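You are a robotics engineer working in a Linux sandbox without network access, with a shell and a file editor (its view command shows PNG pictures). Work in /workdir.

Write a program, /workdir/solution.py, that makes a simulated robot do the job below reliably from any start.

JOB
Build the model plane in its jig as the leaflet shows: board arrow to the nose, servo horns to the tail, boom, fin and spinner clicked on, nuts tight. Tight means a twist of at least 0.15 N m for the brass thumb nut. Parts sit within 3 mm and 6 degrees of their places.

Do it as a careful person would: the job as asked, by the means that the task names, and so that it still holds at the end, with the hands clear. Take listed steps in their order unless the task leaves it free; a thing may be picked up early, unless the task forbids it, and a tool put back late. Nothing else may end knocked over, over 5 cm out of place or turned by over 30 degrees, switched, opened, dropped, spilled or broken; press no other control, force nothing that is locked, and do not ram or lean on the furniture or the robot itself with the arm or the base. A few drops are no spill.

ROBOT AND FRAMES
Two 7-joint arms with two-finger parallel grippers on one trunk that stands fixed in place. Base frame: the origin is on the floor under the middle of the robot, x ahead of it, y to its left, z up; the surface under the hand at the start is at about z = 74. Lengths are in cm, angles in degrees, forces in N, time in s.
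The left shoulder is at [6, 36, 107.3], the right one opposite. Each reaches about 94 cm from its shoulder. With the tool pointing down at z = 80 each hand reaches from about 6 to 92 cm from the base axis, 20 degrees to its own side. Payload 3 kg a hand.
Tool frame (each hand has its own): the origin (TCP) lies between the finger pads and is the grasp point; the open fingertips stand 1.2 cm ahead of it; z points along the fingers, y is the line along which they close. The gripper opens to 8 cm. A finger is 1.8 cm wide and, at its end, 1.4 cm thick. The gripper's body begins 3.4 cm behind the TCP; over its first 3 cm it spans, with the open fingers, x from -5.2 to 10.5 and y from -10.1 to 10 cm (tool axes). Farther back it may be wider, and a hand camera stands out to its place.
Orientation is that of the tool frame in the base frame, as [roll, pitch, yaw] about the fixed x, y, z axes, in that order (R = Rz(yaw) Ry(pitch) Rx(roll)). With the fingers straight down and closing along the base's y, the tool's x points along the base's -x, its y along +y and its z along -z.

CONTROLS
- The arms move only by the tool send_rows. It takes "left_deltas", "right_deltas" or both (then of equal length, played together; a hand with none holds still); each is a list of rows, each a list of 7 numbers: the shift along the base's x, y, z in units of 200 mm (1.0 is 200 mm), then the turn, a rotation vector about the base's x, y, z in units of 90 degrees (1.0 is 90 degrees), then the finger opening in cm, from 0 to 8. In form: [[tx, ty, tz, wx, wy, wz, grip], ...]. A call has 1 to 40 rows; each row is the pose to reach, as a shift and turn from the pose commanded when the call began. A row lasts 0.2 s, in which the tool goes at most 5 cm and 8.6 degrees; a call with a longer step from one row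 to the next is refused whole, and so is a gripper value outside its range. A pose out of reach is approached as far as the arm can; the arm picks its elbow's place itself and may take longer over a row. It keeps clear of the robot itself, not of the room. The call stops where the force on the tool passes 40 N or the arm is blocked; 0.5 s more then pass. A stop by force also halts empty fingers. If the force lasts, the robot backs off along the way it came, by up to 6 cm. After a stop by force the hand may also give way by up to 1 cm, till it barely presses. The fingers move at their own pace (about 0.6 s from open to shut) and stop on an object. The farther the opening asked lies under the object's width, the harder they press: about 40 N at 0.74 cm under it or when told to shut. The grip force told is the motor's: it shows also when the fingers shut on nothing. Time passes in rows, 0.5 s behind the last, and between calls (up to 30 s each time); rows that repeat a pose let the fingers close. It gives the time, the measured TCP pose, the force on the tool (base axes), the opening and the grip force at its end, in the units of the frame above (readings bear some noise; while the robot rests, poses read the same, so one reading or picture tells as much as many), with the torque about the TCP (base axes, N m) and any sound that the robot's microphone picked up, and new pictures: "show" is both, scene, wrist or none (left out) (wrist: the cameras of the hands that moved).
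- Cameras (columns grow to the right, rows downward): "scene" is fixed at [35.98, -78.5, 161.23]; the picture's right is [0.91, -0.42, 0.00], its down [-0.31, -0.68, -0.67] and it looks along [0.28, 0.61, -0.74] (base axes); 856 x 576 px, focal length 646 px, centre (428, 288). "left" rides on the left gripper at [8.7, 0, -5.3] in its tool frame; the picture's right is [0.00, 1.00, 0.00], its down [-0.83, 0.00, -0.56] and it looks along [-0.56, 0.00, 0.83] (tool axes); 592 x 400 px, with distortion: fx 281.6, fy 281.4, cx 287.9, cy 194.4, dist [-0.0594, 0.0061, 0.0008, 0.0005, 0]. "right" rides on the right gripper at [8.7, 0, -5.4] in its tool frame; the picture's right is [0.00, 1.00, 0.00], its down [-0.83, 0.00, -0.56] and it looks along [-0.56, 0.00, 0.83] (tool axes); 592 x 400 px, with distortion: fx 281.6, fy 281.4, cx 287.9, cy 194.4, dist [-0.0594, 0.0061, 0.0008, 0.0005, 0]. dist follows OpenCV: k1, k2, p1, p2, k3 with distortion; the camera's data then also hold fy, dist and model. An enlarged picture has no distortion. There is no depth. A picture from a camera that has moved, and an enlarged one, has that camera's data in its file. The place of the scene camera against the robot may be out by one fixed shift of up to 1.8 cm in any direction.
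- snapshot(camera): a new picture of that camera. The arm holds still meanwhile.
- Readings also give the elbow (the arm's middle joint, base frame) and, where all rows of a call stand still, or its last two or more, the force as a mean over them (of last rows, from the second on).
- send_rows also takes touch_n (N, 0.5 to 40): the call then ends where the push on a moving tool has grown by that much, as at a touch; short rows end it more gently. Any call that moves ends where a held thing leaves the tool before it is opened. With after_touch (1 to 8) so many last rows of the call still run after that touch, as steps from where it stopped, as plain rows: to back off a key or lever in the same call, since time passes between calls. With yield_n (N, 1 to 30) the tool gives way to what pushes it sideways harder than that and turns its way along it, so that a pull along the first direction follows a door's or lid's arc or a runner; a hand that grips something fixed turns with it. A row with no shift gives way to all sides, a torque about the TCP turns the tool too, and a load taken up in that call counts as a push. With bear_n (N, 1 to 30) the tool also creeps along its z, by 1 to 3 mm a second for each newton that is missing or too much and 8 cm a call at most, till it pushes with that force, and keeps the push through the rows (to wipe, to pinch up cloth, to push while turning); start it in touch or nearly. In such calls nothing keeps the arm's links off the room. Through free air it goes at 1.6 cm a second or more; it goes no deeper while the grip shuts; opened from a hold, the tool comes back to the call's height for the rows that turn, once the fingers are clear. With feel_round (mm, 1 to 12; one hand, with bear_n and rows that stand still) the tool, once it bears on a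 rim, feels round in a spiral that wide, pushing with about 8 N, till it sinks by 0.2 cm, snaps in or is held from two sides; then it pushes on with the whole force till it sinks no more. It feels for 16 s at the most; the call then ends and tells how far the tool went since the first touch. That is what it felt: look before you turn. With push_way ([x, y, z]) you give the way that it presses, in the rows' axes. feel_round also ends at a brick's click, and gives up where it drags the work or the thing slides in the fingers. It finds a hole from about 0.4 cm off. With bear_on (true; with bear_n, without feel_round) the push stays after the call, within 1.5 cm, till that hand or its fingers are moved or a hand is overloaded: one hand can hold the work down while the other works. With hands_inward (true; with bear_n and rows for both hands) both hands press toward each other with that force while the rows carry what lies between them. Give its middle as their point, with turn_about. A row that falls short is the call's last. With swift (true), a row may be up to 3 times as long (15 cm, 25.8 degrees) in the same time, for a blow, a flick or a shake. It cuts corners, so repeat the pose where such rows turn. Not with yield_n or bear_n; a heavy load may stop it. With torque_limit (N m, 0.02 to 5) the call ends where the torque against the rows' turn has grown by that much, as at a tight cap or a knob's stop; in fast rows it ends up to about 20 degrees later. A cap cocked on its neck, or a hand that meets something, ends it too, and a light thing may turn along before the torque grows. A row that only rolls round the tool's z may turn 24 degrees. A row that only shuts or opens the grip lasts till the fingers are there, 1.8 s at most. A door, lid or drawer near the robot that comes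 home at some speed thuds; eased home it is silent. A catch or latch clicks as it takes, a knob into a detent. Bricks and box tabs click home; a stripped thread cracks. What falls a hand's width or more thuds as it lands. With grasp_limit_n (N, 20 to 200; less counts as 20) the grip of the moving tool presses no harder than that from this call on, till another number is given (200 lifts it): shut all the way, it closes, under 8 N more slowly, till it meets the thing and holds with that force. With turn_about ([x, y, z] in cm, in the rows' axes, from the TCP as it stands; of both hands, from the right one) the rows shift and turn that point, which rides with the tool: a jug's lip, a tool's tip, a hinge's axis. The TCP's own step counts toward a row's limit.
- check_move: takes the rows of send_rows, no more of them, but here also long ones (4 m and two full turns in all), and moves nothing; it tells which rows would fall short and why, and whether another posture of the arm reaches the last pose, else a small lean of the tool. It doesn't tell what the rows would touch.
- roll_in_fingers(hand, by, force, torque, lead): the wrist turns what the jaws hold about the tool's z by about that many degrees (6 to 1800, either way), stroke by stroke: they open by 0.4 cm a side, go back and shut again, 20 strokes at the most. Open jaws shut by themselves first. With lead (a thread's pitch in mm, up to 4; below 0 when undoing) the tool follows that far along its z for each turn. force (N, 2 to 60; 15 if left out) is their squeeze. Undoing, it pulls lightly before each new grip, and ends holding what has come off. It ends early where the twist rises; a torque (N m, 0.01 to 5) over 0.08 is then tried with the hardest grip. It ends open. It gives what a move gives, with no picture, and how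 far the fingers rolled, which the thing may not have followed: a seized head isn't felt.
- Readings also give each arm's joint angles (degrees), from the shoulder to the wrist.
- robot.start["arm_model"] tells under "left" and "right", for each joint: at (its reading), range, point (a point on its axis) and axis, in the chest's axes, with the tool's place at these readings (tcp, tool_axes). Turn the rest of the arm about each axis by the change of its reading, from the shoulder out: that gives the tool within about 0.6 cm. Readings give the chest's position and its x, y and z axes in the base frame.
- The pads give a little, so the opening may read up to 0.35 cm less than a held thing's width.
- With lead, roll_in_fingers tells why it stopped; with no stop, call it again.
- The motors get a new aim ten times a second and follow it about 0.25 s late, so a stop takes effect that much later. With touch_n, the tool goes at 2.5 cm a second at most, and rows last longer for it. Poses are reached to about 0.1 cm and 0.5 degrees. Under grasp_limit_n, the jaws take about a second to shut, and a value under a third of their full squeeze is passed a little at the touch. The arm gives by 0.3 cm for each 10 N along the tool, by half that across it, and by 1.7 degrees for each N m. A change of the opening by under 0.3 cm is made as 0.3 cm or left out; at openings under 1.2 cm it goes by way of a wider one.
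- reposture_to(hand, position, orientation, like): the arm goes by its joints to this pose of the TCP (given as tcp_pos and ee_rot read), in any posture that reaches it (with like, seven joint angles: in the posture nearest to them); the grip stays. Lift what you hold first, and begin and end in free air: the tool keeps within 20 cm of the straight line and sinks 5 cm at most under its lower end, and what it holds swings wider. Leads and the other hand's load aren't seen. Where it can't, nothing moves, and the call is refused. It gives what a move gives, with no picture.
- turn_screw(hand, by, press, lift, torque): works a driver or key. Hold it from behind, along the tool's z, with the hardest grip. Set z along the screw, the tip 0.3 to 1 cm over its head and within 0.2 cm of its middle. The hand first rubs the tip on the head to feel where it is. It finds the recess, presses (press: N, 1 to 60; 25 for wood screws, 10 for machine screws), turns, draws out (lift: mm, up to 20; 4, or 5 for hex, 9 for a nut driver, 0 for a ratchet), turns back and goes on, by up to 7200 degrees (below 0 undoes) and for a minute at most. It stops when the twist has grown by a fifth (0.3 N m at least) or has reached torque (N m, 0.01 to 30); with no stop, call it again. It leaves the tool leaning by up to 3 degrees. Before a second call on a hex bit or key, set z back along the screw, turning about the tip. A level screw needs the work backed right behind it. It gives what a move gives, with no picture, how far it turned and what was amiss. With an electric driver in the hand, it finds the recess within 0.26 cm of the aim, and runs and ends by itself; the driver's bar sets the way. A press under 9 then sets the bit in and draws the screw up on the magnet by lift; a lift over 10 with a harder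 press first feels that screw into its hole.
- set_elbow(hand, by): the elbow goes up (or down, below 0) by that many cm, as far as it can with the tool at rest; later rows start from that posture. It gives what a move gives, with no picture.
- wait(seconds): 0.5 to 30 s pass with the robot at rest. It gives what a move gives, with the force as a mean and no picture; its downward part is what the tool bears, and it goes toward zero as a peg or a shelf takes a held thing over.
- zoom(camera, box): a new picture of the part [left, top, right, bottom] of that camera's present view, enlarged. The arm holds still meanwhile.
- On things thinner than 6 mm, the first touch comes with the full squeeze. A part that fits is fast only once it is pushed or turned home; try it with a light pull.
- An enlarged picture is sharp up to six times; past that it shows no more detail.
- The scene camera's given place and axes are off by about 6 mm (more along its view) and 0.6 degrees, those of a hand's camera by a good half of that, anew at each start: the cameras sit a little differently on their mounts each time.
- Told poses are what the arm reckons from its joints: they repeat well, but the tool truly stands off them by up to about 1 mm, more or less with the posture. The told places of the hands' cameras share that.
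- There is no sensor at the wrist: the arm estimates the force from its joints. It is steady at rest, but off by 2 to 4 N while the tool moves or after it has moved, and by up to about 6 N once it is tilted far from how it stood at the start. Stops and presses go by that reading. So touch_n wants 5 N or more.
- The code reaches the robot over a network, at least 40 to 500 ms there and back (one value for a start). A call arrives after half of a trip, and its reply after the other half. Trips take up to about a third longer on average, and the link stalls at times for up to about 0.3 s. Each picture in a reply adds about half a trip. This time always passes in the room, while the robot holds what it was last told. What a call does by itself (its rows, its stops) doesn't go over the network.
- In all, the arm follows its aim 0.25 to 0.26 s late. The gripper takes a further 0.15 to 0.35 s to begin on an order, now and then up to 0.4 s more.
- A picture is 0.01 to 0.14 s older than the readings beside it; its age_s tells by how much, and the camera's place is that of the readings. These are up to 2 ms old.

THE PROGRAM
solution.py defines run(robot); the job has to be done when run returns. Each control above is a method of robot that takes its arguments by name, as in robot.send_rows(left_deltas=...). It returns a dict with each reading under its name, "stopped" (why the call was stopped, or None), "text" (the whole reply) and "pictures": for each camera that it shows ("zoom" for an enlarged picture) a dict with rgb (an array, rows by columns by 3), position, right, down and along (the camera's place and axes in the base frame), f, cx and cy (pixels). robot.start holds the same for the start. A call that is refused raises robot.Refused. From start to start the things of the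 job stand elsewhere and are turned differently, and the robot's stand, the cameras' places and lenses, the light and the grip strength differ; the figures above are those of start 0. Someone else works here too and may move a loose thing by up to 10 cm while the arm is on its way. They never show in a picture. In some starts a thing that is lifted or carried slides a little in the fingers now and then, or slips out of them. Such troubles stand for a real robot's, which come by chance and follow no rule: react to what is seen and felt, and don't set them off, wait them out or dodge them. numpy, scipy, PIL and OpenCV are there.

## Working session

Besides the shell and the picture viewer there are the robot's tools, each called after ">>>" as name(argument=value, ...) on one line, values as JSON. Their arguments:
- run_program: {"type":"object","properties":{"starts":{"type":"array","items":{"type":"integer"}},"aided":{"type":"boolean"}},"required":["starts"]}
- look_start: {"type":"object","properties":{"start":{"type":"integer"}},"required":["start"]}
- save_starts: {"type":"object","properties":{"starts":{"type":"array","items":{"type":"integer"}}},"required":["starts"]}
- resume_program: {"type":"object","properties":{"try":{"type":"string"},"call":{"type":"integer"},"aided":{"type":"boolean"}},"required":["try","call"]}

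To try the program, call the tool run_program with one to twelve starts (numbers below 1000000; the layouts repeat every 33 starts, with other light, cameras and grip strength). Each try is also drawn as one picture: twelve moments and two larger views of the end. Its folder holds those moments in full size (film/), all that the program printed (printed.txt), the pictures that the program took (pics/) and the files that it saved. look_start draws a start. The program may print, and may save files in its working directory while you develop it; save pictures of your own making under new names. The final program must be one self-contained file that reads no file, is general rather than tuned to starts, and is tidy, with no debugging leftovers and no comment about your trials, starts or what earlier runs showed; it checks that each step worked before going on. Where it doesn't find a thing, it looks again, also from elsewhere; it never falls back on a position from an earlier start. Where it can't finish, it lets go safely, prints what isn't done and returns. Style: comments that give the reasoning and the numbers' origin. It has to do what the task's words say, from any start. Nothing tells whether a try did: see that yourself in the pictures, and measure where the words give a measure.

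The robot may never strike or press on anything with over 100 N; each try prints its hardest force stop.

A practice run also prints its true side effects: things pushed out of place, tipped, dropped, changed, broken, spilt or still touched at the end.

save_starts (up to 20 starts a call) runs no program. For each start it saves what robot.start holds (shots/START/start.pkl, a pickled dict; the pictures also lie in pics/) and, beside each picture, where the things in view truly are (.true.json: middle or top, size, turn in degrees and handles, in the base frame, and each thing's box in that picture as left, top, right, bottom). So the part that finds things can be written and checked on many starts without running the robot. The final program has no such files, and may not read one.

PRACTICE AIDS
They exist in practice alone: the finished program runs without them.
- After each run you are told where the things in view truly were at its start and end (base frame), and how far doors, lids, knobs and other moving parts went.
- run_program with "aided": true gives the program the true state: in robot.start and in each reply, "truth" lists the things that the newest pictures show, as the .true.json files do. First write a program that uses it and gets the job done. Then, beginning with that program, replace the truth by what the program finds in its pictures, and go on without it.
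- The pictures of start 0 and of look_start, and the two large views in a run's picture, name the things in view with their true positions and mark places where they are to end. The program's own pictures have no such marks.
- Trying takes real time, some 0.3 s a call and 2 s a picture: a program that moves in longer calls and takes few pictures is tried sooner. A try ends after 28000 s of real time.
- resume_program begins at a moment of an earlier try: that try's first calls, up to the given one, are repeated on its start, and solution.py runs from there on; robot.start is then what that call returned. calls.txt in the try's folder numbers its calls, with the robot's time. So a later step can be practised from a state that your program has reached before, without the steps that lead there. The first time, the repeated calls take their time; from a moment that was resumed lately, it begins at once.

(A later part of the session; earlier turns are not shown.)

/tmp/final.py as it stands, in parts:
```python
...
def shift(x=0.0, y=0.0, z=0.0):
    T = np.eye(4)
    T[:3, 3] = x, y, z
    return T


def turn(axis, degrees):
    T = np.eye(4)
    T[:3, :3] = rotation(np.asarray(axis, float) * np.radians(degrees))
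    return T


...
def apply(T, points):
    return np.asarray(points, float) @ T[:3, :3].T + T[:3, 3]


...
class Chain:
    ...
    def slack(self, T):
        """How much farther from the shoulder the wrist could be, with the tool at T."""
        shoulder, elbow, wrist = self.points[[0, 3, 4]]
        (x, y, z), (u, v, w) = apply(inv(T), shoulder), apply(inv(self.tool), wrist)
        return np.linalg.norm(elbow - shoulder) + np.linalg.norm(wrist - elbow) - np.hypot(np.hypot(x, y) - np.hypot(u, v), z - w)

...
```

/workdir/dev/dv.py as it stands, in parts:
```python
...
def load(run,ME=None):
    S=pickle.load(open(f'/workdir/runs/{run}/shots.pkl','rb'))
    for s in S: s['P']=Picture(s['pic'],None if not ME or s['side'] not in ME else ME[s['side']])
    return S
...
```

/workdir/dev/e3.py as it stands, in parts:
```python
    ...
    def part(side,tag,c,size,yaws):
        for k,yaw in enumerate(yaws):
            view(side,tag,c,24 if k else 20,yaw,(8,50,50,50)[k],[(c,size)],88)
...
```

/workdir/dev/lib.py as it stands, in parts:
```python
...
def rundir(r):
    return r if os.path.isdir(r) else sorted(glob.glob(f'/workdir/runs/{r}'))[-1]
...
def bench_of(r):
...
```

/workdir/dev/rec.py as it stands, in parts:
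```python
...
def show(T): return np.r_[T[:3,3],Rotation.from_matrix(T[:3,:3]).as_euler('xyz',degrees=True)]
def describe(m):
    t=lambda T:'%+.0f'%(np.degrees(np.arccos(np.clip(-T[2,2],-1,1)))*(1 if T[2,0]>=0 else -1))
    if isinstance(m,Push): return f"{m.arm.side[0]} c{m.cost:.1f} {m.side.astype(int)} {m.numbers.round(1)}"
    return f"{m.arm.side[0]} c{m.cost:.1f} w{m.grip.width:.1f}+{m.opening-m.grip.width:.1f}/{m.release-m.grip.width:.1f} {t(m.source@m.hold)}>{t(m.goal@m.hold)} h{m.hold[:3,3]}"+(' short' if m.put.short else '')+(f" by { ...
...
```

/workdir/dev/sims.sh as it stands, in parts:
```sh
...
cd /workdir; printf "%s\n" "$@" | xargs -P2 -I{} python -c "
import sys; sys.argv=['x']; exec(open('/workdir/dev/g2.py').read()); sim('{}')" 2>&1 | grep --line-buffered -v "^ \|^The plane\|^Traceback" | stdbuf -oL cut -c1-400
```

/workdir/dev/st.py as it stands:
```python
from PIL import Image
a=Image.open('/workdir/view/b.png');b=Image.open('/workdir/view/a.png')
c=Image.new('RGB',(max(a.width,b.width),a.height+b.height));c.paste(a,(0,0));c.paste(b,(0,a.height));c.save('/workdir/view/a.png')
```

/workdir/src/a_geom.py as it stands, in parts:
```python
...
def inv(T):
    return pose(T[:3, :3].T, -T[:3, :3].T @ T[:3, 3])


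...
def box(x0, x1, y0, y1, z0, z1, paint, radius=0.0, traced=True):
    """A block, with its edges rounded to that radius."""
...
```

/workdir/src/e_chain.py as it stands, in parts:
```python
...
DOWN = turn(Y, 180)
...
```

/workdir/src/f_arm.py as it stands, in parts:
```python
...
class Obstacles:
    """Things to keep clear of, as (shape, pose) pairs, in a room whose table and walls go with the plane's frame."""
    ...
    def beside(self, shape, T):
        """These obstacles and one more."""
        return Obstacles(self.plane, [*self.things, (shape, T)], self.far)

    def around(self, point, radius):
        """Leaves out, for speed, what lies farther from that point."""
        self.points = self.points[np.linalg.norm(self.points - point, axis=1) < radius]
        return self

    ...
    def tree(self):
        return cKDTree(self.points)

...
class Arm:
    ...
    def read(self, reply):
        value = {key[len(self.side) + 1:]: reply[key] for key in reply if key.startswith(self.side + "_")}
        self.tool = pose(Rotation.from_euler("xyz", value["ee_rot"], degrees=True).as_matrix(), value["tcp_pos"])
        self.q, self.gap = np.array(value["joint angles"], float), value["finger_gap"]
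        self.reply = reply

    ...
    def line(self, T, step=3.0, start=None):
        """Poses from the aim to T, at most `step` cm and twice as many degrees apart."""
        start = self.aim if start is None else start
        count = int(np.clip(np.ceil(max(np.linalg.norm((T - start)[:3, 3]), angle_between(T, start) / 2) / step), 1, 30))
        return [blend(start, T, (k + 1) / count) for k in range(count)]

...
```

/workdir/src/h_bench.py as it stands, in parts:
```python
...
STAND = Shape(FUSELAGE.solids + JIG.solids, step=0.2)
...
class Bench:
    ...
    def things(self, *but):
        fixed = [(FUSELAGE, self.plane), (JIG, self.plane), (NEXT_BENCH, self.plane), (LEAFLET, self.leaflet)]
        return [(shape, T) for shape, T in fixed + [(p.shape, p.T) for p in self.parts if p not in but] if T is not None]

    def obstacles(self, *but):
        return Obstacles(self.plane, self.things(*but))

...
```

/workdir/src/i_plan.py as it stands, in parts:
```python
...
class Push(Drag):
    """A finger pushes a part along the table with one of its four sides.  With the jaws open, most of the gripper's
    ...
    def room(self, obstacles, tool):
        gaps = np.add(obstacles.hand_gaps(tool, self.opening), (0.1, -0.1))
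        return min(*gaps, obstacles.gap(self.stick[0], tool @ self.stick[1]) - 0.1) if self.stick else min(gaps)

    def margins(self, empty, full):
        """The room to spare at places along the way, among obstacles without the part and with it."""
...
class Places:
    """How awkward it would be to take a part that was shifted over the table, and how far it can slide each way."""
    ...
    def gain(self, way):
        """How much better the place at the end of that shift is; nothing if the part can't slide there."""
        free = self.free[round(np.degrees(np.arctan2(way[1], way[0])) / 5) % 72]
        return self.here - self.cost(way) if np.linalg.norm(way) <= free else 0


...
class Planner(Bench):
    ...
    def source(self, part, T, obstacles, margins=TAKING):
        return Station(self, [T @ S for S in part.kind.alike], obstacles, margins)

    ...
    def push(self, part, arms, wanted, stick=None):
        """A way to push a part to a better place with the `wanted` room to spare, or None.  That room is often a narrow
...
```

```bash
cd /workdir && cat runs/039_start137/sim.txt | cut -c1-150; for r in runs/*_start5 runs/*_start38 runs/*_start71 runs/*_start104 runs/*_start137 runs/*_start170; do echo $r; grep -h "spinner" $r/log.txt 2>/dev/null | grep -v merit | cut -c1-160 | head -8; done; cat src/g_grip.py | head -60
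```

```text
 1.3s servo mount l c1.3 w1.3+1.2/0.2 -0>+0 h[-0.   0.   2.3]
 1.3s servo mount l c2.3 w1.3+1.2/0.2 +20>+20 h[1.12 0.   2.65]
 1.0s receiver mount l c0.8 w4.0+1.2/0.7 -0>+0 h[0. 0. 2.]
 2.6s battery mount l c0.9 w3.0+1.2/0.7 -0>+0 h[0.  0.  2.2]
 1.9s spacer mount l c1.4 w1.2+1.2/0.2 +0>+0 h[0.3  0.   1.55]
 2.1s spacer mount r c1.4 w1.2+1.2/0.2 +0>-0 h[-0.3   0.    1.55]
 1.1s spacer mount l c0.2 w1.2+1.2/0.7 +0>-0 h[-0.   0.   1.4]
 1.2s spacer mount l c0.2 w1.2+1.2/0.7 +0>+0 h[-0.   0.   1.4]
 1.2s board mount r c1.5 w5.0+1.2/0.2 +0>-0 h[0.  0.  1.4]
12.3s thumb nut move l c2.4 w2.4+0.6/0.7 +20>+20 h[0.46 0.   1.72]
 4.9s motor drag r c5.3 w3.2+0.6/0.6 +10>+10 h[-0.    0.16  2.54] by [-0.78 -2.9 ]
 5.0s motor move r c2.7 w2.8+0.6/0.7 -10>-10 h[0.78 0.   3.09]
52.4s propeller push l c1.4 [ 0 -1  0] [163.9   1.8  12.2  -0.1   0.2  -0.1   8.3]
214.1s boom move l c5.6 w2.9+0.6/0.7 -10>+66 h[-13.6    0.97   3.31]
 1.1s boom stick r c2.3 w2.0+1.2/0.7 +50>+50 h[0.72 0.   2.04]
101.2s boom stick l c7.4 w2.0+0.6/0.7 +50>+50 h[-14.45   0.     1.84]
168.6s boom stick l c3.4 w2.0+1.2/0.7 +30>+30 h[-13.74   0.     1.67]
runs/015_start5
runs/031_start38
runs/033_start71
runs/034_start104
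322 spinner blocked by red-tipped wing
342 spinner push r c2.4 [ 0 -1  0] [-2.2 19.6  5.8  4.   0.6  0.4 14.3]
runs/039_start137
320 spinner blocked by red-tipped wing
339 spinner push r c1.8 [ 0 -1  0] [-2.2 20.2  5.6  3.1  0.5  0.1 10.8]
719 spinner mount r c4.0 w2.2+0.6/0.7 +49>+40 h[-0.59  0.    1.63]
runs/044_start170
341 spinner blocked by red-tipped wing
362 spinner push r c2.3 [ 0 -1  0] [-1.4 18.4  2.3  3.6  0.9  0.3 12. ]
387   aloft spinner 0.57 0.69/357 [   9.15    6.42    1.16 -180.     82.    168.52] None 0.19350128838140424


# ----------------------------------------------------------------------------------------------
# Grips, and the room that the hand needs for them.
# ----------------------------------------------------------------------------------------------

class Front:
    """How far ahead along z a shape reaches over each point of the xy plane, when it is grown by a margin."""

    def __init__(self, shape, grown, cell):
        self.cell, self.low = cell, shape.points.min(0)[:2] - grown - 2 * cell
        self.high, self.most = shape.points.max(0)[:2] + grown + 2 * cell, shape.points[:, 2].max() + grown
        xy = np.stack(np.meshgrid(*map(np.arange, self.low, self.high + cell, (cell, cell)), indexing="ij"), -1)
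        self.z = np.full(xy.shape[:2], -np.inf, np.float32)
        for solid in shape.solids:
            rise = np.where(np.abs(solid.planes[:, 2]) < 1e-6, 1e-6, solid.planes[:, 2])
            meets = (grown - solid.planes[:, 3] - xy @ solid.planes[:, :2].T) / rise
            ahead, behind = meets[..., rise > 0].min(2), meets[..., rise < 0].max(2)
            self.z = np.where(ahead > behind, np.maximum(self.z, ahead), self.z)
        self.z[[0, -1]] = self.z[:, [0, -1]] = -np.inf

    def travel(self, x, y, z, sideways, most):
        """How far the shape can go along z, up to `most`, before it meets a point: for each shift along x."""
        near = (y > self.low[1]) & (y < self.high[1]) & (z < most + self.most) \
            & (x > self.low[0] + sideways[0]) & (x < self.high[0] + sideways[-1])
        i = np.clip(((x[near] - sideways[:, None] - self.low[0]) / self.cell + 0.5).astype(int), 0, len(self.z) - 1)
        j = ((y[near] - self.low[1]) / self.cell + 0.5).astype(int)
        return (z[near] - self.z[i, j]).min(1, initial=most + 1)


class Margin:
    """The gaps to keep: from each open pad to the part, from the fingers and from the body to all else."""

    def __init__(self, pads, tips, body, cost):
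        self.pads, self.tips, self.body, self.cost = pads, tips, body, cost

    @cached_property
    def fronts(self):
        return Front(FINGER, self.tips, 0.02), Front(PALM, self.body, 0.15)

    def travel(self, points, width, sideways, most, give=0.17):
        """How far the tool can go along its z among these points, while its fingers are free to open, and to
        squeeze till the pads have given."""
        x, y, z = points[points[:, 2] > -24].T
        beside = np.abs(y) - np.clip(np.abs(y) - 0.7, width / 2 - give, width / 2 + self.pads)
        return np.minimum(self.fronts[0].travel(x, beside, z, sideways, most), self.fronts[1].travel(x, y, z, sideways, most))


# A part on the table is known to about 1 mm; in the fuselage, the part itself guides the hand.
TAKING = Margin(0.6, 0.3, 1.0, 0), Margin(0.3, 0.12, 0.5, 1.5)
LEAVING = Margin(0.35, 0.17, 0.8, 0), Margin(0.12, 0.08, 0.4, 1.0)
OWN = Margin(0.5, 0.1, 0.5, 0)


class Grip:
    """The tool's axes on a site of a part.  T is the tool's pose in the part's frame with the TCP midway between the
    site's faces; from there it may be shifted `sideways` (tool x) and `deeper` (tool z), at the `costs` of that grid.
    Where the pads stand askew to the faces, they need more `width` than the part's `thickness`.
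    The part reaches `ahead` of the TCP by that much."""
```

```bash
cd /workdir && cat src/e_chain.py; cat dev/lib.py | head -80
```

```text
# ----------------------------------------------------------------------------------------------
# The arm's joints and the gripper's shape.
# ----------------------------------------------------------------------------------------------

DOWN = turn(Y, 180)

# The gripper in its tool frame, from the given figures and from pictures of it.  A finger is drawn from its pad outward.
FINGER = Shape([box(-0.9, 0.9, 0, 1.47, -0.6, 1.2, "black"),
                slab([(0.85, -0.5), (1.55, -0.5), (2.6, -2.1), (1.75, -2.1)], -1.0, 1.0, "white", SIDEWAYS),
                box(-1.05, 1.05, 1.2, 2.6, -3.4, -2.1, "white")], step=0.3, slack=0.08)
PALM = Shape([slab([(s * x, z) for s in SIDES for x, z in ((1.8, -3.4), (2.1, -4.2), (2.7, -9))], -10.3, 10.3, "white", turn(X, 90)),
              box(-5.2, -2, -1.7, 1.7, -8, -4.6, "black"),
              slab([(7.2, -6.3), (9.5, -5), (10.75, -6.85), (8.55, -8.25)], -1.4, 1.4, "black", turn(X, 90)),
              slab([(2.5, -8.9), (8.3, -6.7), (8.5, -7.7), (2.5, -10)], -1.4, 1.4, "black", turn(X, 90)),
              lathe(0, 0, [(-11, 3.4), (-9, 3.4)], "white", 10), lathe(0, 0, [(-17, 4.6), (-11, 4.6)], "white", 10),
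              box(-3.2, 3.2, 0, 9.3, -14.7, -11.3, "white")], step=1.0, slack=0.08)


def fingers(T, opening):
    """The two fingers as (shape, pose) pairs; nothing else of the gripper shows in its camera."""
    return [(FINGER, T @ turn(Z, angle) @ shift(0, opening / 2, 0)) for angle in (0, 180)]


def swing(axis, p, q):
    """The angle about the axis that takes p to q."""
    return np.arctan2(np.cross(p, q) @ axis, np.sum(p * q, -1) - (p @ axis) * (q @ axis))


def two_swings(outer, inner, p, q):
    """Angles about two square axes that take p to q, inner one first: both answers, on a new first axis."""
    with np.errstate(invalid="ignore"):
        rest = np.sqrt(np.sum(p * p, -1) - (p @ inner) ** 2 - (q @ outer) ** 2)
    between = (p @ inner)[..., None] * inner + (q @ outer)[..., None] * outer \
        + np.stack([rest, -rest])[..., None] * np.cross(outer, inner)
    return swing(outer, between, q), swing(inner, p, between)


class Chain:
    """The seven joints of one arm.  The first three meet in the shoulder, the fifth and sixth in the wrist."""

    def __init__(self, start, side):
        model = start["arm_model"][side]
        chest = pose(np.array(start["chest axes"], float).T, start["chest position"])
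        self.at, self.range = np.array(model["at"], float), np.array(model["range"], float)
        self.points, self.axes = apply(chest, model["point"]), unit(np.array(model["axis"]) @ chest[:3, :3].T)
        self.tool = chest @ pose(Rotation.from_matrix(np.array(model["tool_axes"]).T).as_matrix(), model["tcp"])
        self.shoulder, self.inward = self.points[0], -1 if side == "left" else 1

    def links(self, q):
        """How each link has moved from where the model shows it."""
        T, out = np.eye(4), []
        for point, axis, angle in zip(self.points, self.axes, np.radians(q - self.at)):
            R = rotation(axis * angle)
            T = T @ pose(R, point - R @ point)
            out.append(T)
        return out

    def forward(self, q):
        return self.links(q)[-1] @ self.tool

    def balls(self, q):
        """Centres and radii of balls that enclose elbow, forearm and wrist.  The forearm meets joint 6 from the arm's
        inner side, where it stands out by 13 cm; the housing of joint 7 ends 29 cm behind the TCP."""
        links = self.links(q)
        elbow, wrist = (apply(links[k], self.points[k]) for k in (3, 4))
        aside = self.inward * links[4][:3, :3] @ self.axes[5]
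        fore = wrist + 0.3 * (elbow - wrist)
        housing = apply(links[6] @ self.tool, [(0, 0, -11), (0, 0, -19), (0, 0, -26)])
        return (np.array([elbow, (elbow + wrist) / 2, fore, fore + 7 * aside, wrist, wrist + 9 * aside, *housing]),
                np.array([11, 9, 6, 6.5, 7, 6.5, 6, 6.5, 6.5]))

    def slack(self, T):
        """How much farther from the shoulder the wrist could be, with the tool at T."""
        shoulder, elbow, wrist = self.points[[0, 3, 4]]
        (x, y, z), (u, v, w) = apply(inv(T), shoulder), apply(inv(self.tool), wrist)
        return np.linalg.norm(elbow - shoulder) + np.linalg.norm(wrist - elbow) - np.hypot(np.hypot(x, y) - np.hypot(u, v), z - w)

    def solutions(self, T, last):
        """The postures that reach T with these angles of joint 7, in closed form (Paden and Kahan)."""
        a, S, P4, W, P7 = self.axes, *self.points[[0, 3, 4, 6]]
        moved = T @ inv(self.tool)
        R = moved[:3, :3] @ spin(a[6], -np.radians(last - self.at[6]))
        to_shoulder = S - apply(moved, P7) - R @ (W - P7)
        u, v = W - P4, S - P4
        bend = swing(a[3], u, v)
        with np.errstate(invalid="ignore"):
            d4 = bend - np.sign(bend) * np.arccos((u @ u + v @ v - np.sum(to_shoulder ** 2, 1))
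                                                  / (2 * np.linalg.norm(u) * np.linalg.norm(v)))
        d5, d6 = two_swings(a[4], a[5], np.einsum("nij,ni->nj", R, to_shoulder), spin(a[3], -d4) @ v - u)
        upper = R @ np.swapaxes(spin(a[3], d4) @ spin(a[4], d5) @ spin(a[5], d6), -1, -2)
        d1, d2 = two_swings(a[0], a[1], a[2], upper @ a[2])
        d3 = swing(a[2], a[1], np.swapaxes(spin(a[0], d1) @ spin(a[1], d2), -1, -2) @ upper @ a[1])
        q = np.stack(np.broadcast_arrays(*np.degrees(np.broadcast_arrays(d1, d2, d3, d4, d5, d6)),
                                         last - self.at[6]), -1).reshape(-1, 7) + self.at
        middle = self.range.mean(1)
        q = (q - middle + 180) % 360 - 180 + middle
        return q[np.isfinite(q).all(1)]

    def strain(self, q, reserve):
        """How awkward postures are: elbow swung aside, joints near their ends, arm stretched (straight at 27).
        Those with less than `reserve` degrees left in a joint are ruled out."""
        # The elbow's bend follows from the distance alone, so it may come closer to its end than the others.
        margin = np.minimum(q - self.range[:, 0], self.range[:, 1] - q + (0, 0, 0, 4, 0, 0, 0))
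        aside = np.sin(np.radians(q[:, 1])) * np.sin(np.radians(q[:, 2]))
        cost = (aside / 0.45) ** 2 + (q[:, 2] / 90) ** 2 + (q[:, 4] / 110) ** 4 \
            + np.sum((np.maximum(28 - margin, 0) / 16) ** 2, 1) + (np.maximum(70 - q[:, 3], 0) / 22) ** 2
        return np.where((margin.min(1) > reserve) & (q[:, 3] > 26 + 2 * reserve), cost, np.inf)

    def posture(self, T, near=None, reserve=7):
        """The least awkward posture for T (of those like `near`) and its strain, or (None, inf)."""
        # Where the arm lies in one plane, its elbow swings far for a tiny turn of joint 7: look closely there.
        flat = -np.degrees(swing(self.axes[6], self.points[4] - self.points[6],
                                 apply(self.tool @ inv(T), self.shoulder) - self.points[6])) + self.at[6]
        close = np.r_[0, np.outer(SIDES, 0.02 * 1.35 ** np.arange(19)).ravel()]
        best, last = (None, np.inf), np.r_[np.arange(*self.range[6], 4.0), flat + close, flat + 180 + close]
        for _ in range(3):
            q = self.solutions(T, last)
            cost = self.strain(q, reserve)
            rank = cost if near is None else cost + np.sum(((q - near) / 25) ** 2, 1)
            if not np.isfinite(cost).any():
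                break
            best = q[rank.argmin()], cost[rank.argmin()]
            if abs(best[0][2]) < 5 and near is None:
                break
            last = best[0][6] + close
        return best
import os; os.environ["OPENBLAS_NUM_THREADS"]="1"
import warnings; warnings.filterwarnings('ignore',message='Gimbal')
import sys,pickle,json,glob,time
sys.path.insert(0,'/workdir/dev')
for _f in sorted(glob.glob('/workdir/src/*.py')): exec(compile(open(_f).read(),_f,'exec'))
from ms import mont
np.set_printoptions(precision=2,suppress=True,linewidth=190)
def show(T): return np.r_[T[:3,3],Rotation.from_matrix(T[:3,:3]).as_euler('xyz',degrees=True)]
def tp(o,s): return pose(Rotation.from_euler('xyz',o[s+'_ee_rot'],degrees=True).as_matrix(),o[s+'_tcp_pos'])
def overlay(p,items,sc=1,others=(),sig=1.3):
    im=cv2.resize(p.rgb,None,fx=sc,fy=sc,interpolation=cv2.INTER_CUBIC)
    for sh,T in items:
        t=Trace(p,sh,T,3*sig,[(a,b) for a,b in list(items)+list(others) if a is not sh or b is not T],most=1500)
        if not len(t.at): continue
        su=t.support(inv(p.T)@T,sig)
        for uv,s in zip(t.uv,su):
            u,v=((uv+.5)*sc-.5).round().astype(int); im[v,u]=(0,255,0) if s>.4 else (255,0,0); im[v,min(u+1,im.shape[1]-1)]=im[v,u]
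    return im
def unpack(o):
    o=dict(o)
    if o.get('pictures'): o['pictures']={k:{**v,'rgb':cv2.imdecode(np.frombuffer(v['rgb'],np.uint8),1)} for k,v in o['pictures'].items()}
    return o
def rundir(r):
    return r if os.path.isdir(r) else sorted(glob.glob(f'/workdir/runs/{r}'))[-1]
def readlog(r):
    L=[]
    with open(rundir(r)+'/log.pkl','rb') as f:
        while True:
            try: L.append(pickle.load(f))
            except EOFError: return L
class Fake:
    class Refused(Exception): pass
    def __init__(s,st): s.start=st
def survey_of(r,count=14):
    L=readlog(r); st=unpack(L[0][1]); b=Bench(Fake(st)); first=[Picture(st['pictures'][a.side],a.camera,fingers(a.tool,8)) for a in b.arms]; P=[]
    for e in L[1:]:
        if e[0]!='call': continue
        o=unpack(e[3])
        if 'left_tcp_pos' in o:
            for a in b.arms: a.read(o); a.aim=a.tool
        elif e[1]=='snapshot':
            a=b.arms[e[2]['camera']=='right']; P.append(Picture(o['pictures'][a.side],a.camera,fingers(a.tool,a.gap)))
            if len(P)==2 and P[0].camera is not P[1].camera: first,P=P,[]
            if len(P)==count: break
    return b,first,P
def bench_of(r):
    d=rundir(r)
    with open(d+'/log.pkl','rb') as f: st=unpack(pickle.load(f)[1])
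    S=pickle.load(open(d+'/state.pkl','rb')); b=(Job if 'Job' in globals() else Planner)(Fake(st))
    b.plane,b.leaflet=S['plane'],S['leaflet']
    for a,(e,c) in zip(b.arms,S['cams']):
        a.camera.error,a.camera.cast=e,c; a.aim=a.tool=a.parking; a.q=a.chain.posture(a.parking)[0]
    for p,T in zip(b.parts,S['parts']): p.T=None if T is None else p.kind.grounded(T,b.plane[2,3])
    return b
class Log:
    """a run's calls; at(n) puts the bench's arms as they were after call n and gives that call's picture"""
    def __init__(s,r):
        s.d=rundir(r); L=readlog(r); s.calls=[e for e in L if e[0]=='call']; s.states=pickle.load(open(s.d+'/states.pkl','rb'))
        s.b=Job(Fake(unpack(L[0][1]))); s.b.log=lambda *a:None
    def state(s,n):
        S=[S for S in s.states if S['n']<=n][-1]; b=s.b; b.plane,b.leaflet=S['plane'],S['leaflet']
        for a,(e,c) in zip(b.arms,S['cams']): a.camera.error,a.camera.cast=e,c
        for p,T,m in zip(b.parts,S['parts'],S['mounted']): p.T,p.mounted=T,m
        return b
    def at(s,n):
        o=next(e[3] for e in s.calls[n-1::-1] if 'left_tcp_pos' in e[3])
        for a in s.b.arms: a.read(o); a.aim=a.tool
        e=s.calls[n-1]; s.arm=s.b.arms[(e[2].get('camera') or e[2].get('hand') or ('left' if 'left_deltas' in e[2] else 'right'))=='right']
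        if e[3].get('pictures'): return Picture(list(unpack(e[3])['pictures'].values())[0],s.arm.camera,fingers(s.arm.tool,s.arm.gap))
```

```bash
cd /workdir && cat > /tmp/top.py <<'E'
import sys; sys.argv=['x']; exec(open('/workdir/dev/g2.py').read())
def top(b,name='view/a.png',extra=(),box=(-35,35,-20,35),s=14):
    im=np.full(((box[3]-box[2])*s,(box[1]-box[0])*s,3),255,np.uint8)
    P=np.vstack([apply(inv(b.plane)@T,sh.cloud) for sh,T in b.things()+list(extra)])
    P=P[np.argsort(P[:,2])]
    for x,y,z in P:
        u,v=int((x-box[0])*s),int((box[3]-y)*s)
        c=cv2.applyColorMap(np.uint8([[np.clip(z*18,0,255)]]),cv2.COLORMAP_JET)[0,0]
        cv2.circle(im,(u,v),2,tuple(int(k) for k in c),-1)
    for x in range(box[0],box[1],5): cv2.putText(im,str(x),((x-box[0])*s,12),0,.4,(0,0,0)); cv2.line(im,((x-box[0])*s,0),((x-box[0])*s,2000),(200,200,200))
    for y in range(box[2],box[3],5): cv2.putText(im,str(y),(0,(box[3]-y)*s),0,.4,(0,0,0)); cv2.line(im,(0,(box[3]-y)*s),(2000,(box[3]-y)*s),(200,200,200))
    cv2.imwrite(name,im)
def state(r,n):
    global Job
    J,Job=Job,Sim; b=bench_of(r); Job=J; b.t=time.time(); b.lines=[]; b.notes=[]; b.verbose=True; b.n=0
    S=[S for S in pickle.load(open(rundir(r)+'/states.pkl','rb')) if S['n']<=n and all(T is not None for T in S['parts'])][-1]
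    for p,T,m in zip(b.parts,S['parts'],S['mounted']): p.T,p.mounted=T,m
    return b
E
cat > /tmp/b.py <<'E'
exec(open('/tmp/top.py').read())
b=state('044_start170',362); top(b)
for r in ('044_start170','039_start137','034_start104'):
    b=bench_of(r); print(r,show(b.plane),show(inv(b.plane)@b.parts[-1].T),apply(inv(b.plane)@b.parts[-1].T,b.parts[-1].shape.middle),[apply(inv(b.plane),a.chain.shoulder) for a in b.arms])
E
python /tmp/b.py; cat sims.out | tail -1
```

```text
044_start170 [ 66.98  -3.58  74.1    0.     0.   -89.97] [   5.84    6.53    1.25 -180.     82.04 -171.84] [7.25 6.74 1.05] [array([-39.61, -60.95,  33.21]), array([ 32.39, -61.  ,  33.21])]
039_start137 [ 66.87  -3.52  74.03   0.     0.   -90.05] [   5.88    6.52    1.24 -180.     82.77 -172.17] [7.3  6.72 1.06] [array([-39.47, -60.89,  33.28]), array([ 32.53, -60.85,  33.28])]
034_start104 [ 67.04  -3.42  74.06   0.    -0.   -90.04] [   5.88    6.51    1.24 -180.     82.65 -171.68] [7.3  6.71 1.06] [array([-39.38, -61.07,  33.24]), array([ 32.62, -61.04,  33.24])]
043_start150 117s 27 moves ok [77s spinner push r c2.1] [3s boom move l c5.7]
```

View /workdir/view/a.png

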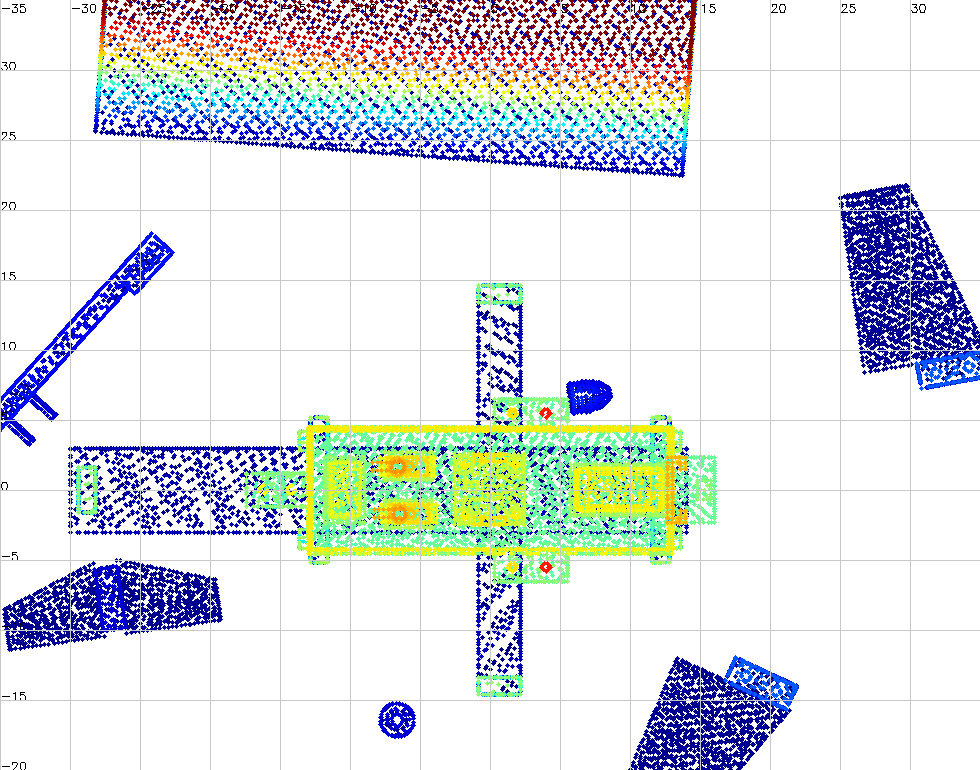

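```bash
cd /workdir && cat > /tmp/b.py <<'E'
exec(open('/tmp/top.py').read())
from scipy.optimize import differential_evolution
b=state('044_start170',362); part=b.parts[-1]
take = b.source(part, part.T, b.obstacles(part)); mid=apply(part.T,part.shape.middle)
empty = Obstacles(b.plane, take.obstacles.things, 0.8).around(mid, 36)
full = empty.beside(part.shape, part.T).around(mid, 24)
arm=b.arms[1]
def marg(n): 
    p=Push(arm,part,take,None,-Y,np.r_[n,12]); return list(p.margins(empty,full))
n0=np.array([-1.4,18.4,2.3,3.6,0.9,0.3]); print(np.array(marg(n0)))
def start(n):
    p=Push(arm,part,take,None,-Y,np.r_[n,12]); T=p.source@p.hold
    return [p.overlap,arm.chain.slack(T)+.1]+[p.room(full,T@shift(0,0,-k)) for k in (0,1,2,3,4.5,6)]
for hi in (0.4,0.0):
  r=differential_evolution(lambda n:-min(start(n)),[(-30,30),(0,45),(-30,30),(-4,4),(.2,1),(-.4,hi)],popsize=10,maxiter=60,seed=1,polish=False)
  print(r.x,-r.fun,np.array(start(r.x)))
E
time python /tmp/b.py; cat sims.out | tail -1
```

```text
[0.08 1.79 0.1  4.64 0.7  0.77 0.7  1.52 0.65 4.13 0.7  2.53 0.1  3.43 0.1  4.19 0.7  0.39 0.7  1.22 0.7  4.45 0.7  2.09 0.1  3.06 0.1  3.89 0.7  4.56 0.7  1.   0.7  1.7  0.27 3.9  0.7
 2.8  0.1  3.67 0.11 4.38 0.7  0.52 0.7  1.32 0.7  4.34 0.7  2.24 0.1  3.19 0.1  3.99 0.7  0.88 0.7  1.61 0.45 4.02 0.7  2.67 0.1  3.55 0.1  4.29 0.7  0.65 0.7  1.42 0.7  4.24 0.7  2.39
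 0.1  3.31 0.1  4.09 0.7  1.11 0.7  4.54 0.7  1.94 0.1  2.93 0.1  3.78 0.51 4.47 0.7  0.56 1.47]
[-9.38 25.29 23.52 -0.54  0.67  0.38] 0.6933210044706528 [0.69 0.7  0.7  0.7  0.7  0.7  0.7  0.7 ]
[-9.8  27.79 28.74 -1.45  0.98 -0.  ] 0.523981029517469 [0.61 0.53 0.52 0.7  0.7  0.7  0.7  0.7 ]
043_start152 255s 31 moves ok [69s spacer push l c1.5] [85s spinner push l c1.9] [11s boom drag l c8.2]
real	0m51.121s
user	0m49.937s
sys	0m0.187s
```

```bash
cd /workdir && cat > /tmp/b.py <<'E'
exec(open('/tmp/top.py').read())
from scipy.optimize import differential_evolution
b=state('044_start170',362); part=b.parts[-1]
take = b.source(part, part.T, b.obstacles(part)); mid=apply(part.T,part.shape.middle)
empty = Obstacles(b.plane, take.obstacles.things, 0.8).around(mid, 36)
full = empty.beside(part.shape, part.T).around(mid, 24)
arm=b.arms[1]
def start(n,side):
    p=Push(arm,part,take,None,side,np.r_[n,12]); T=p.source@p.hold
    return [p.overlap,arm.chain.slack(T)+.1]+[p.room(full,T@shift(0,0,-k)) for k in (0,1.5,3,5)]+[p.room(empty,shift(*k*p.way)@T) for k in (2,4,6,8)]
import os
for d in [(0,3),(6,10)][int(os.environ['K'])]:
  def full_n(n):
    R=turn(X,n[1])@turn(Y,n[0])@DOWN; w=apply(R,-Y); y=d-90-np.degrees(np.arctan2(w[1],w[0])); return np.r_[y,n]
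  r=differential_evolution(lambda n:-min(start(full_n(n),-Y)),[(0,50),(-30,30),(-4,4),(.2,1),(-.4,.4)],popsize=10,maxiter=50,seed=1,polish=False)
  print(d,full_n(r.x),-r.fun,np.array(start(full_n(r.x),-Y)),flush=True)
E
(K=0 python /tmp/b.py & K=1 python /tmp/b.py; wait)
```

```text
6 [ 6.   22.83 14.28  1.72  0.21  0.29] -0.04948865523215629 [-0.05 -0.04 -0.05  0.7   0.7   0.7   0.06  0.35  0.7   0.7 ]
0 [ 0.   21.13 -0.32  4.    0.92  0.4 ] 0.38135423033840576 [0.39 0.39 0.38 0.7  0.7  0.7  0.38 0.38 0.38 0.7 ]
10 [10.   22.3  16.78  1.62  0.2   0.39] -0.1771106542438159 [-0.18 -0.17 -0.18  0.48  0.68  0.7  -0.05  0.33  0.45  0.7 ]
3 [ 3.   22.36  5.47  3.95  0.22  0.4 ] 0.13065969449992684 [0.15 0.14 0.13 0.7  0.7  0.7  0.19 0.29 0.38 0.7 ]
```

```bash
cd /workdir && grep -l " rake " runs/0{3,4}*/log.txt | tr '\n' ' '; echo; grep -h " rake " runs/0{39,43,44}*/log.txt | cut -c1-140; echo; for r in runs/0{39,43,44}*; do grep -H " push " $r/log.txt | cut -d/ -f2- | sed 's/.log.txt//' | cut -c1-140; done; grep -h "pushed" runs/0{39,43,44}*/log.txt | cut -c1-120 | grep -v None
```

```text
039_start132:266 thumb nut push r c3.7 [0 1 0] [ 24.1  -9.4 -22.5   4.    0.9   0.4  13.2]
039_start135:113 spacer push l c4.1 [ 0 -1  0] [-180.1  -11.    27.    -4.     0.4   -0.4   16.6]
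039_start137:285 propeller push l c1.2 [ 0 -1  0] [161.7   2.1  -4.    3.8   0.2  -0.4   6.9]
039_start137:339 spinner push r c1.8 [ 0 -1  0] [-2.2 20.2  5.6  3.1  0.5  0.1 10.8]
043_start138:280 thumb nut push r c0.7 [0 1 0] [-158.9    9.8   -1.8   -4.     0.5   -0.     2.9]
043_start138:321 thumb nut push r c2.5 [-1  0  0] [-9.4 23.8 -4.7  4.   0.8 -0.4  2.5]
043_start138:343 thumb nut push r c2.0 [1 0 0] [170.5 -21.7  -2.   -4.    0.5  -0.4   3.3]
043_start138:364 propeller push l c2.2 [ 0 -1  0] [-130.    33.5   -0.2    4.     0.2   -0.3   14.9]
043_start138:380 spinner push l c1.7 [ 0 -1  0] [-118.4   19.6    3.6    4.     0.2    0.    15.4]
043_start141:116 spacer push r c1.9 [ 0 -1  0] [-154.1   23.7   -0.6    4.     0.5   -0.4   10. ]
043_start141:132 spacer push l c1.5 [ 0 -1  0] [-158.    34.5   -2.6    4.     0.2   -0.1    7.7]
043_start141:145 spacer push l c1.4 [ 0 -1  0] [-166.1   28.8   -0.5    3.7    0.2   -0.     9.9]
043_start141:158 spacer push l c1.9 [ 0 -1  0] [-173.6   35.7   -4.5    2.9    0.2   -0.    13.9]
043_start141:173 spacer push l c2.8 [ 0 -1  0] [-170.7   40.1   16.5   -0.3    0.4    0.1   12.1]
043_start141:179 spacer push l c1.3 [ 0 -1  0] [-151.6   34.5    0.9    3.9    0.2    0.     6.9]
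043_start141:194 spacer push l c2.8 [ 0 -1  0] [-173.3   36.9   16.4   -0.2    0.3    0.1   14. ]
043_start141:200 spacer push l c2.9 [-1  0  0] [180.3  34.4  -7.1   4.    0.4  -0.    4.6]
043_start141:213 spacer push l c2.6 [-1  0  0] [-176.7   33.1    1.2    3.4    0.3   -0.1    4.7]
043_start141:226 spacer push l c1.2 [0 1 0] [148.4  32.7   6.   -2.1   0.3   0.    4.6]
043_start141:240 spacer push r c1.5 [ 0 -1  0] [-150.2   32.4   -1.1    1.9    0.4   -0.2    6.3]
043_start141:257 spacer push r c1.4 [ 0 -1  0] [-142.2   33.1   -3.1    2.1    0.3   -0.1    5.7]
043_start141:273 spacer push l c1.5 [ 0 -1  0] [-163.2   29.7    1.9    4.     0.3   -0.1    9.6]
043_start141:284 spacer push r c2.3 [ 0 -1  0] [-154.5   35.6   12.6   -0.1    0.4   -0.3    7.6]
043_start141:300 spacer push r c2.2 [ 0 -1  0] [-154.    34.2   11.7   -0.     0.5   -0.3    7.4]
043_start141:316 spacer push r c1.3 [ 0 -1  0] [-143.9   25.1   -1.1    4.     0.2    0.4    5.7]
043_start142:175 spacer push l c1.4 [ 0 -1  0] [-175.3   25.6   -0.5    4.     0.2    0.1   11. ]
043_start142:300 spinner push l c1.9 [0 1 0] [ 0.5 27.1 -4.8 -4.   0.2 -0.1 15. ]
043_start146:329 spinner push r c2.1 [0 1 0] [186.1   8.1  -2.8   0.2   0.6   0.   17. ]
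043_start149:138 spacer push l c4.7 [-1  0  0] [180.3  48.2   0.4   4.    0.5  -0.    5.4]
043_start149:156 spacer push r c2.7 [0 1 0] [  0.9 -32.8 -14.9   3.8   0.4   0.1  14.8]
043_start152:181 spacer push l c1.5 [0 1 0] [-7.6 20.4  5.  -4.   0.2 -0.  13.1]
043_start152:257 spinner push l c1.9 [0 1 0] [  7.  -17.4  -5.3  -2.5   0.2  -0.1  17. ]
043_start152:280 spinner push r c0.7 [1 0 0] [-22.3  -5.2   1.4   1.    0.2  -0.    4.6]
044_start141:115 spacer push r c1.2 [ 0 -1  0] [-150.6   20.4    1.6    4.     0.3    0.     9.2]
044_start150:242 spinner push l c2.1 [ 0 -1  0] [-17.8 -11.8   2.    4.    0.8   0.3  10.7]
044_start168:113 spacer push l c4.4 [ 0 -1  0] [179.8 -12.2  30.   -3.8   0.4  -0.4  15.5]
044_start169:111 spacer push l c2.6 [ 0 -1  0] [167.8 -11.5  21.   -1.3   0.2  -0.3  11.4]
044_start170:305 propeller push l c1.0 [ 0 -1  0] [159.3   1.8  -3.    3.9   0.2  -0.1   7.2]
044_start170:362 spinner push r c2.3 [ 0 -1  0] [-1.4 18.4  2.3  3.6  0.9  0.3 12. ]
044_start171:281 thumb nut push r c1.0 [0 1 0] [-163.8    7.8   -2.4   -3.9    0.4    0.1    5.1]
044_start171:298 propeller push l c2.1 [ 0 -1  0] [-125.7   36.    -0.9    4.     0.2   -0.2   14. ]
044_start171:315 spinner push r c1.7 [ 0 -1  0] [-117.7   20.8    2.8    4.     0.2    0.    15.5]
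044_start174:115 spacer push r c1.7 [ 0 -1  0] [-154.4   22.6    0.3    4.     0.6   -0.    10.4]
044_start175:174 spacer push l c1.5 [ 0 -1  0] [184.8  26.2  -0.5   4.    0.2  -0.   11.9]
044_start175:298 spinner push l c2.1 [0 1 0] [ 0.6 27.2 -7.4 -2.5  0.2  0.  16.9]
044_start175:314 spinner push l c1.1 [0 1 0] [-21.3   6.9  -3.8  -4.    0.2   0.    9.8]
271   pushed [-0.01 -0.04  0.04]
121   pushed [ 0.03 -0.03  0.02]
294   pushed [-0.    0.02 -0.04]
347   pushed [0.03 0.03 0.03]
288   pushed [ 0.06 -0.06 -0.04]
327   pushed [ 0.02 -0.    0.01]
348   pushed [ 0.01  0.03 -0.03]
372   pushed [-0.05 -0.01  0.03]
386   pushed [ 0.06  0.03 -0.03]
123   pushed [-0.02  0.02 -0.01]
232   pushed [-0.02 -0.03 -0.18]
322   pushed [-0.03  0.05 -0.09]
184   pushed [ 0.06  0.   -0.05]
308   pushed [-0.04  0.07 -0.03]
337   pushed [ 0.03 -0.06  0.  ]
148   pushed [-3.77 -0.05 -0.12]
164   pushed [-0.   -0.    0.06]
190   pushed [ 0.01 -0.05  0.01]
265   pushed [ 0.03  0.01 -0.06]
288   pushed [-0.    0.08 -0.02]
370   pushed stopped in row 10 (right hand): the force on the tool changed by as much as was asked; the commanded pose n
```

```bash
cd /workdir && grep -l " rake " runs/*/log.txt | tr '\n' ' '; cat > dev/pb.py <<'E'
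"benchmark of the push search: python dev/pb.py [patchfile] ; env K = half"
import sys; patch=sys.argv[1:]
exec(open('/tmp/top.py').read())
for f in patch: exec(open(f).read())
CASES=[('039_start137',339,'spinner'),('044_start170',362,'spinner'),('039_start132',266,'thumb nut'),('039_start135',113,'spacer'),('043_start149',138,'spacer'),('044_start171',281,'thumb nut'),('044_start174',115,'spacer'),('044_start150',242,'spinner')]
import os
for r,n,name in CASES[int(os.environ['K'])::2]:
    out=[]
    for seed in range(int(os.environ.get('N',2))):
        b=state(r,n); b.verbose=False; b.random=np.random.default_rng(seed); logs=[]; b.log=lambda *w:logs.append(w)
        parts=[s.part for s in b.steps if s.kind.name==name and not s.part.mounted]
        part=min(parts,key=lambda p:b.obstacles(p).tree.query(p.T[:3,3]+8*Z)[0])
        t=time.process_time(); p=b.push(part,b.arms,0.1)
        out.append('%3.0fs %s %s'%(time.process_time()-t,' '.join('%.1f/%.2f'%x for x in logs[-1][1][:3]),describe(p) if p else None))
    print(r,name,apply(inv(b.plane),part.T[:3,3])[:2],'\n   '+'\n   '.join(out),flush=True)
E
cp /tmp/top.py dev/top.py; sed -i 's#/tmp/top.py#/workdir/dev/top.py#' dev/pb.py
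(K=0 python dev/pb.py > /tmp/k0 & K=1 python dev/pb.py > /tmp/k1; wait) ; cat /tmp/k0 /tmp/k1
```

```text
039_start137 spinner [5.88 6.52] 
    50s 4.9/0.15 4.6/0.12 4.3/0.12 r c1.9 [ 0 -1  0] [-2.1 20.1  3.9  3.8  0.6  0.2 11.1]
    53s 4.9/0.14 4.0/0.12 3.9/0.08 r c1.8 [ 0 -1  0] [-2.4 20.1  4.3  3.9  0.5  0.2 10.9]
039_start132 thumb nut [-9.51 -8.57] 
    79s 10.6/0.59 10.6/0.59 10.6/0.59 r c1.5 [0 1 0] [ 20.6 -21.1   4.4  -3.7   0.2  -0.   12.7]
    78s 10.6/0.59 10.6/0.59 10.6/0.59 r c1.5 [0 1 0] [ 20.8 -21.1   4.8  -4.    0.2  -0.   12.6]
043_start149 spacer [-6.93 -5.83] 
    66s 4.7/0.41 4.5/0.39 4.2/0.12 r c5.0 [-1  0  0] [181.3  49.2   0.6   4.    0.5  -0.2   6.2]
    63s 5.2/0.19 4.7/0.25 4.5/0.21 r c2.0 [0 1 0] [  3.2 -32.6   0.3  -4.    0.2   0.4  12.1]
044_start174 spacer [-32.94   1.36] 
    54s 10.1/0.58 10.1/0.58 10.0/0.58 l c1.2 [0 1 0] [-72.1 -10.4   6.2  -3.5   0.2  -0.   10.5]
    52s 10.1/0.58 10.1/0.58 10.1/0.58 l c1.2 [ 0 -1  0] [107.3  11.6  -5.8   4.    0.2   0.   10.6]
044_start170 spinner [5.84 6.53] 
    52s 3.9/0.07 3.5/0.17 3.0/0.03 r c3.6 [ 0 -1  0] [-2.5 20.7 19.4 -0.9  1.   0.4 12.7]
    52s 3.9/0.12 3.6/0.04 3.6/0.04 None
039_start135 spacer [16.03 -5.55] 
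    74s 10.4/0.57 10.2/0.56 10.2/0.55 r c1.5 [ 0 -1  0] [-94.3  27.1  -5.1   1.9   0.2  -0.   11. ]
    75s 10.4/0.57 10.4/0.57 10.4/0.57 r c1.4 [ 0 -1  0] [-101.3   22.7   -4.1    3.6    0.2   -0.    11.3]
044_start171 thumb nut [ 3.52 11.72] 
    51s 4.1/0.17 3.6/0.12 3.5/0.13 r c1.0 [0 1 0] [-159.1    7.6   -1.7   -4.     0.5    0.     4.9]
    49s 3.8/0.16 3.8/0.16 3.8/0.17 r c1.2 [0 1 0] [-158.8    6.8    1.4   -3.9    0.8    0.     4.8]
044_start150 spinner [ 2.81 -9.61] 
    58s 7.1/0.47 7.0/0.45 7.0/0.46 l c2.1 [ 0 -1  0] [-14.6 -12.2   1.6   4.    0.9   0.4   9.5]
    64s 7.1/0.47 7.1/0.44 7.0/0.44 l c2.2 [ 0 -1  0] [-14.4 -12.4   2.    4.    0.9   0.4  10.2]
```

```bash
cd /workdir && cat > /tmp/b.py <<'E'
exec(open('/tmp/top.py').read())
b=state('044_start170',362); part=b.parts[-1]
take = b.source(part, part.T, b.obstacles(part)); mid=apply(part.T,part.shape.middle)
empty = Obstacles(b.plane, take.obstacles.things, 0.8).around(mid, 36)
full = empty.beside(part.shape, part.T).around(mid, 24)
arm=b.arms[1]; pl=Places(b,part); print(pl.here,pl.free)
for n in ([ 0.,21.13,-0.32,4.,0.92,0.4,12],[-2.4,20.1,4.3,3.9,0.5,0.2,10.9]):
    p=Push(arm,part,take,None,-Y,np.array(n)); t=time.time(); m=np.array(list(p.margins(empty,full))); print(time.time()-t,m.min(),p.cost,pl.gain((p.goal-p.source)[:3,3]),m)
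E
python /tmp/b.py
```

```text
8.535953481279671 [np.float64(15.0), np.float64(15.0), np.float64(15.5), np.float64(16.0), np.float64(16.5), np.float64(7.5), np.float64(6.5), np.float64(5.5), np.float64(5.0), np.float64(4.5), np.float64(4.0), np.float64(4.0), np.float64(3.5), np.float64(3.5), np.float64(3.5), np.float64(3.0), np.float64(3.0), np.float64(3.0), np.float64(3.0), np.float64(3.0), np.float64(3.0), np.float64(3.0), np.float64(3.5), np.float64(3.5), np.float64(3.5), np.float64(4.0), np.float64(3.5), np.float64(3.0), np.float64(3.0), np.float64(3.0), np.float64(2.5), np.float64(2.5), np.float64(2.5), np.float64(2.5), np.float64(2.0), np.float64(2.0), np.float64(2.0), np.float64(2.0), np.float64(2.0), np.float64(2.5), np.float64(2.5), np.float64(2.5), np.float64(2.5), np.float64(3.0), np.float64(3.0), np.float64(3.0), np.float64(3.5), np.float64(3.0), np.float64(3.0), np.float64(3.0), np.float64(3.0), np.float64(3.0), np.float64(3.5), np.float64(4.0), 18, 18, 18, 18, 18, 18, 18, 18, 18, 18, 18, 18, 18, np.float64(16.0), np.float64(15.5), np.float64(15.0), np.float64(15.0), np.float64(15.0)]
0.06329226493835449 -1.4041705703084175 2.4988585748121324 5.450790874408549 [ 0.39  0.39  0.38  3.01  0.7  -0.94  0.7   0.02  0.7   2.37  0.7   1.08  0.38  1.92  0.39  2.61  0.7  -1.4   0.7  -0.37  0.7   2.77  0.7   0.67  0.38  1.57  0.38  2.33  0.7   2.94  0.7
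 -0.65  0.7   0.27  0.56  2.09  0.7   1.33  0.38  2.13  0.39  2.78  0.7  -1.25  0.7  -0.24  0.7   2.64  0.7   0.81  0.38  1.69  0.38  2.43  0.7  -0.8   0.7   0.15  0.68  2.23  0.7   1.2
  0.38  2.03  0.39  2.7   0.7  -1.09  0.7  -0.11  0.7   2.5   0.7   0.94  0.38  1.81  0.37  2.52  0.7  -0.51  0.7   2.89  0.7   0.53  0.38  1.45  0.38  2.23  0.7   2.86  0.7   0.64  1.55]
0.057008981704711914 0.11863740490086946 1.8182437998839363 4.790622198368926 [0.21 1.62 0.19 4.3  0.7  0.53 0.7  1.33 0.7  3.75 0.7  2.36 0.12 3.26 0.19 4.02 0.57 0.14 0.7  1.01 0.7  4.09 0.7  1.93 0.19 2.89 0.19 3.71 0.54 0.78 0.7  1.53 0.36 3.5  0.7  2.63 0.19
 3.49 0.38 4.21 0.7  0.27 0.7  1.12 0.7  3.98 0.7  2.07 0.19 3.02 0.19 3.82 0.53 0.66 0.7  1.43 0.54 3.62 0.7  2.49 0.16 3.38 0.19 4.11 0.7  0.4  0.7  1.23 0.7  3.86 0.7  2.22 0.14 3.14
 0.19 3.92 0.55 0.89 0.7  4.19 0.7  1.78 0.19 2.76 0.19 3.6  0.56 0.58 1.37]
```

```bash
cd /workdir && cat > /tmp/b.py <<'E'
exec(open('/workdir/dev/top.py').read())
runs={}
for r in sorted(glob.glob('runs/0[34]*_start*')):
    if os.path.exists(r+'/state.pkl'): runs[int(r.split('start')[1])%33]=r
extra=[]; b0=None
for k,r in sorted(runs.items()):
    b=bench_of(r); b0=b0 or b
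    fixed=Obstacles(b.plane,[(STAND,b.plane)]); tr=cKDTree(apply(inv(b.plane),fixed.points)[:,:2]); near=[]
    for p in b.parts:
        if p.T is None: continue
        extra.append((p.shape,b0.plane@inv(b.plane)@p.T)); c=apply(inv(b.plane)@p.T,p.shape.cloud)[:,:2]; d=tr.query(c)[0].min()
        if d<2.5: near.append('%s(%.1f,%.1f)d%.1f'%(p.kind.name[:6],*c.mean(0),d))
    print(k,'%.0f,%.0f'%tuple(b.plane[:2,3]),' '.join(near))
for p in b0.parts: p.T=None
top(b0,extra=extra,box=(-65,55,-45,45),s=10)
E
python /tmp/b.py
```

```text
Still running in the background as job /tmp/bash_jobs.1000/6c03966002c3 (pid 14796).
```

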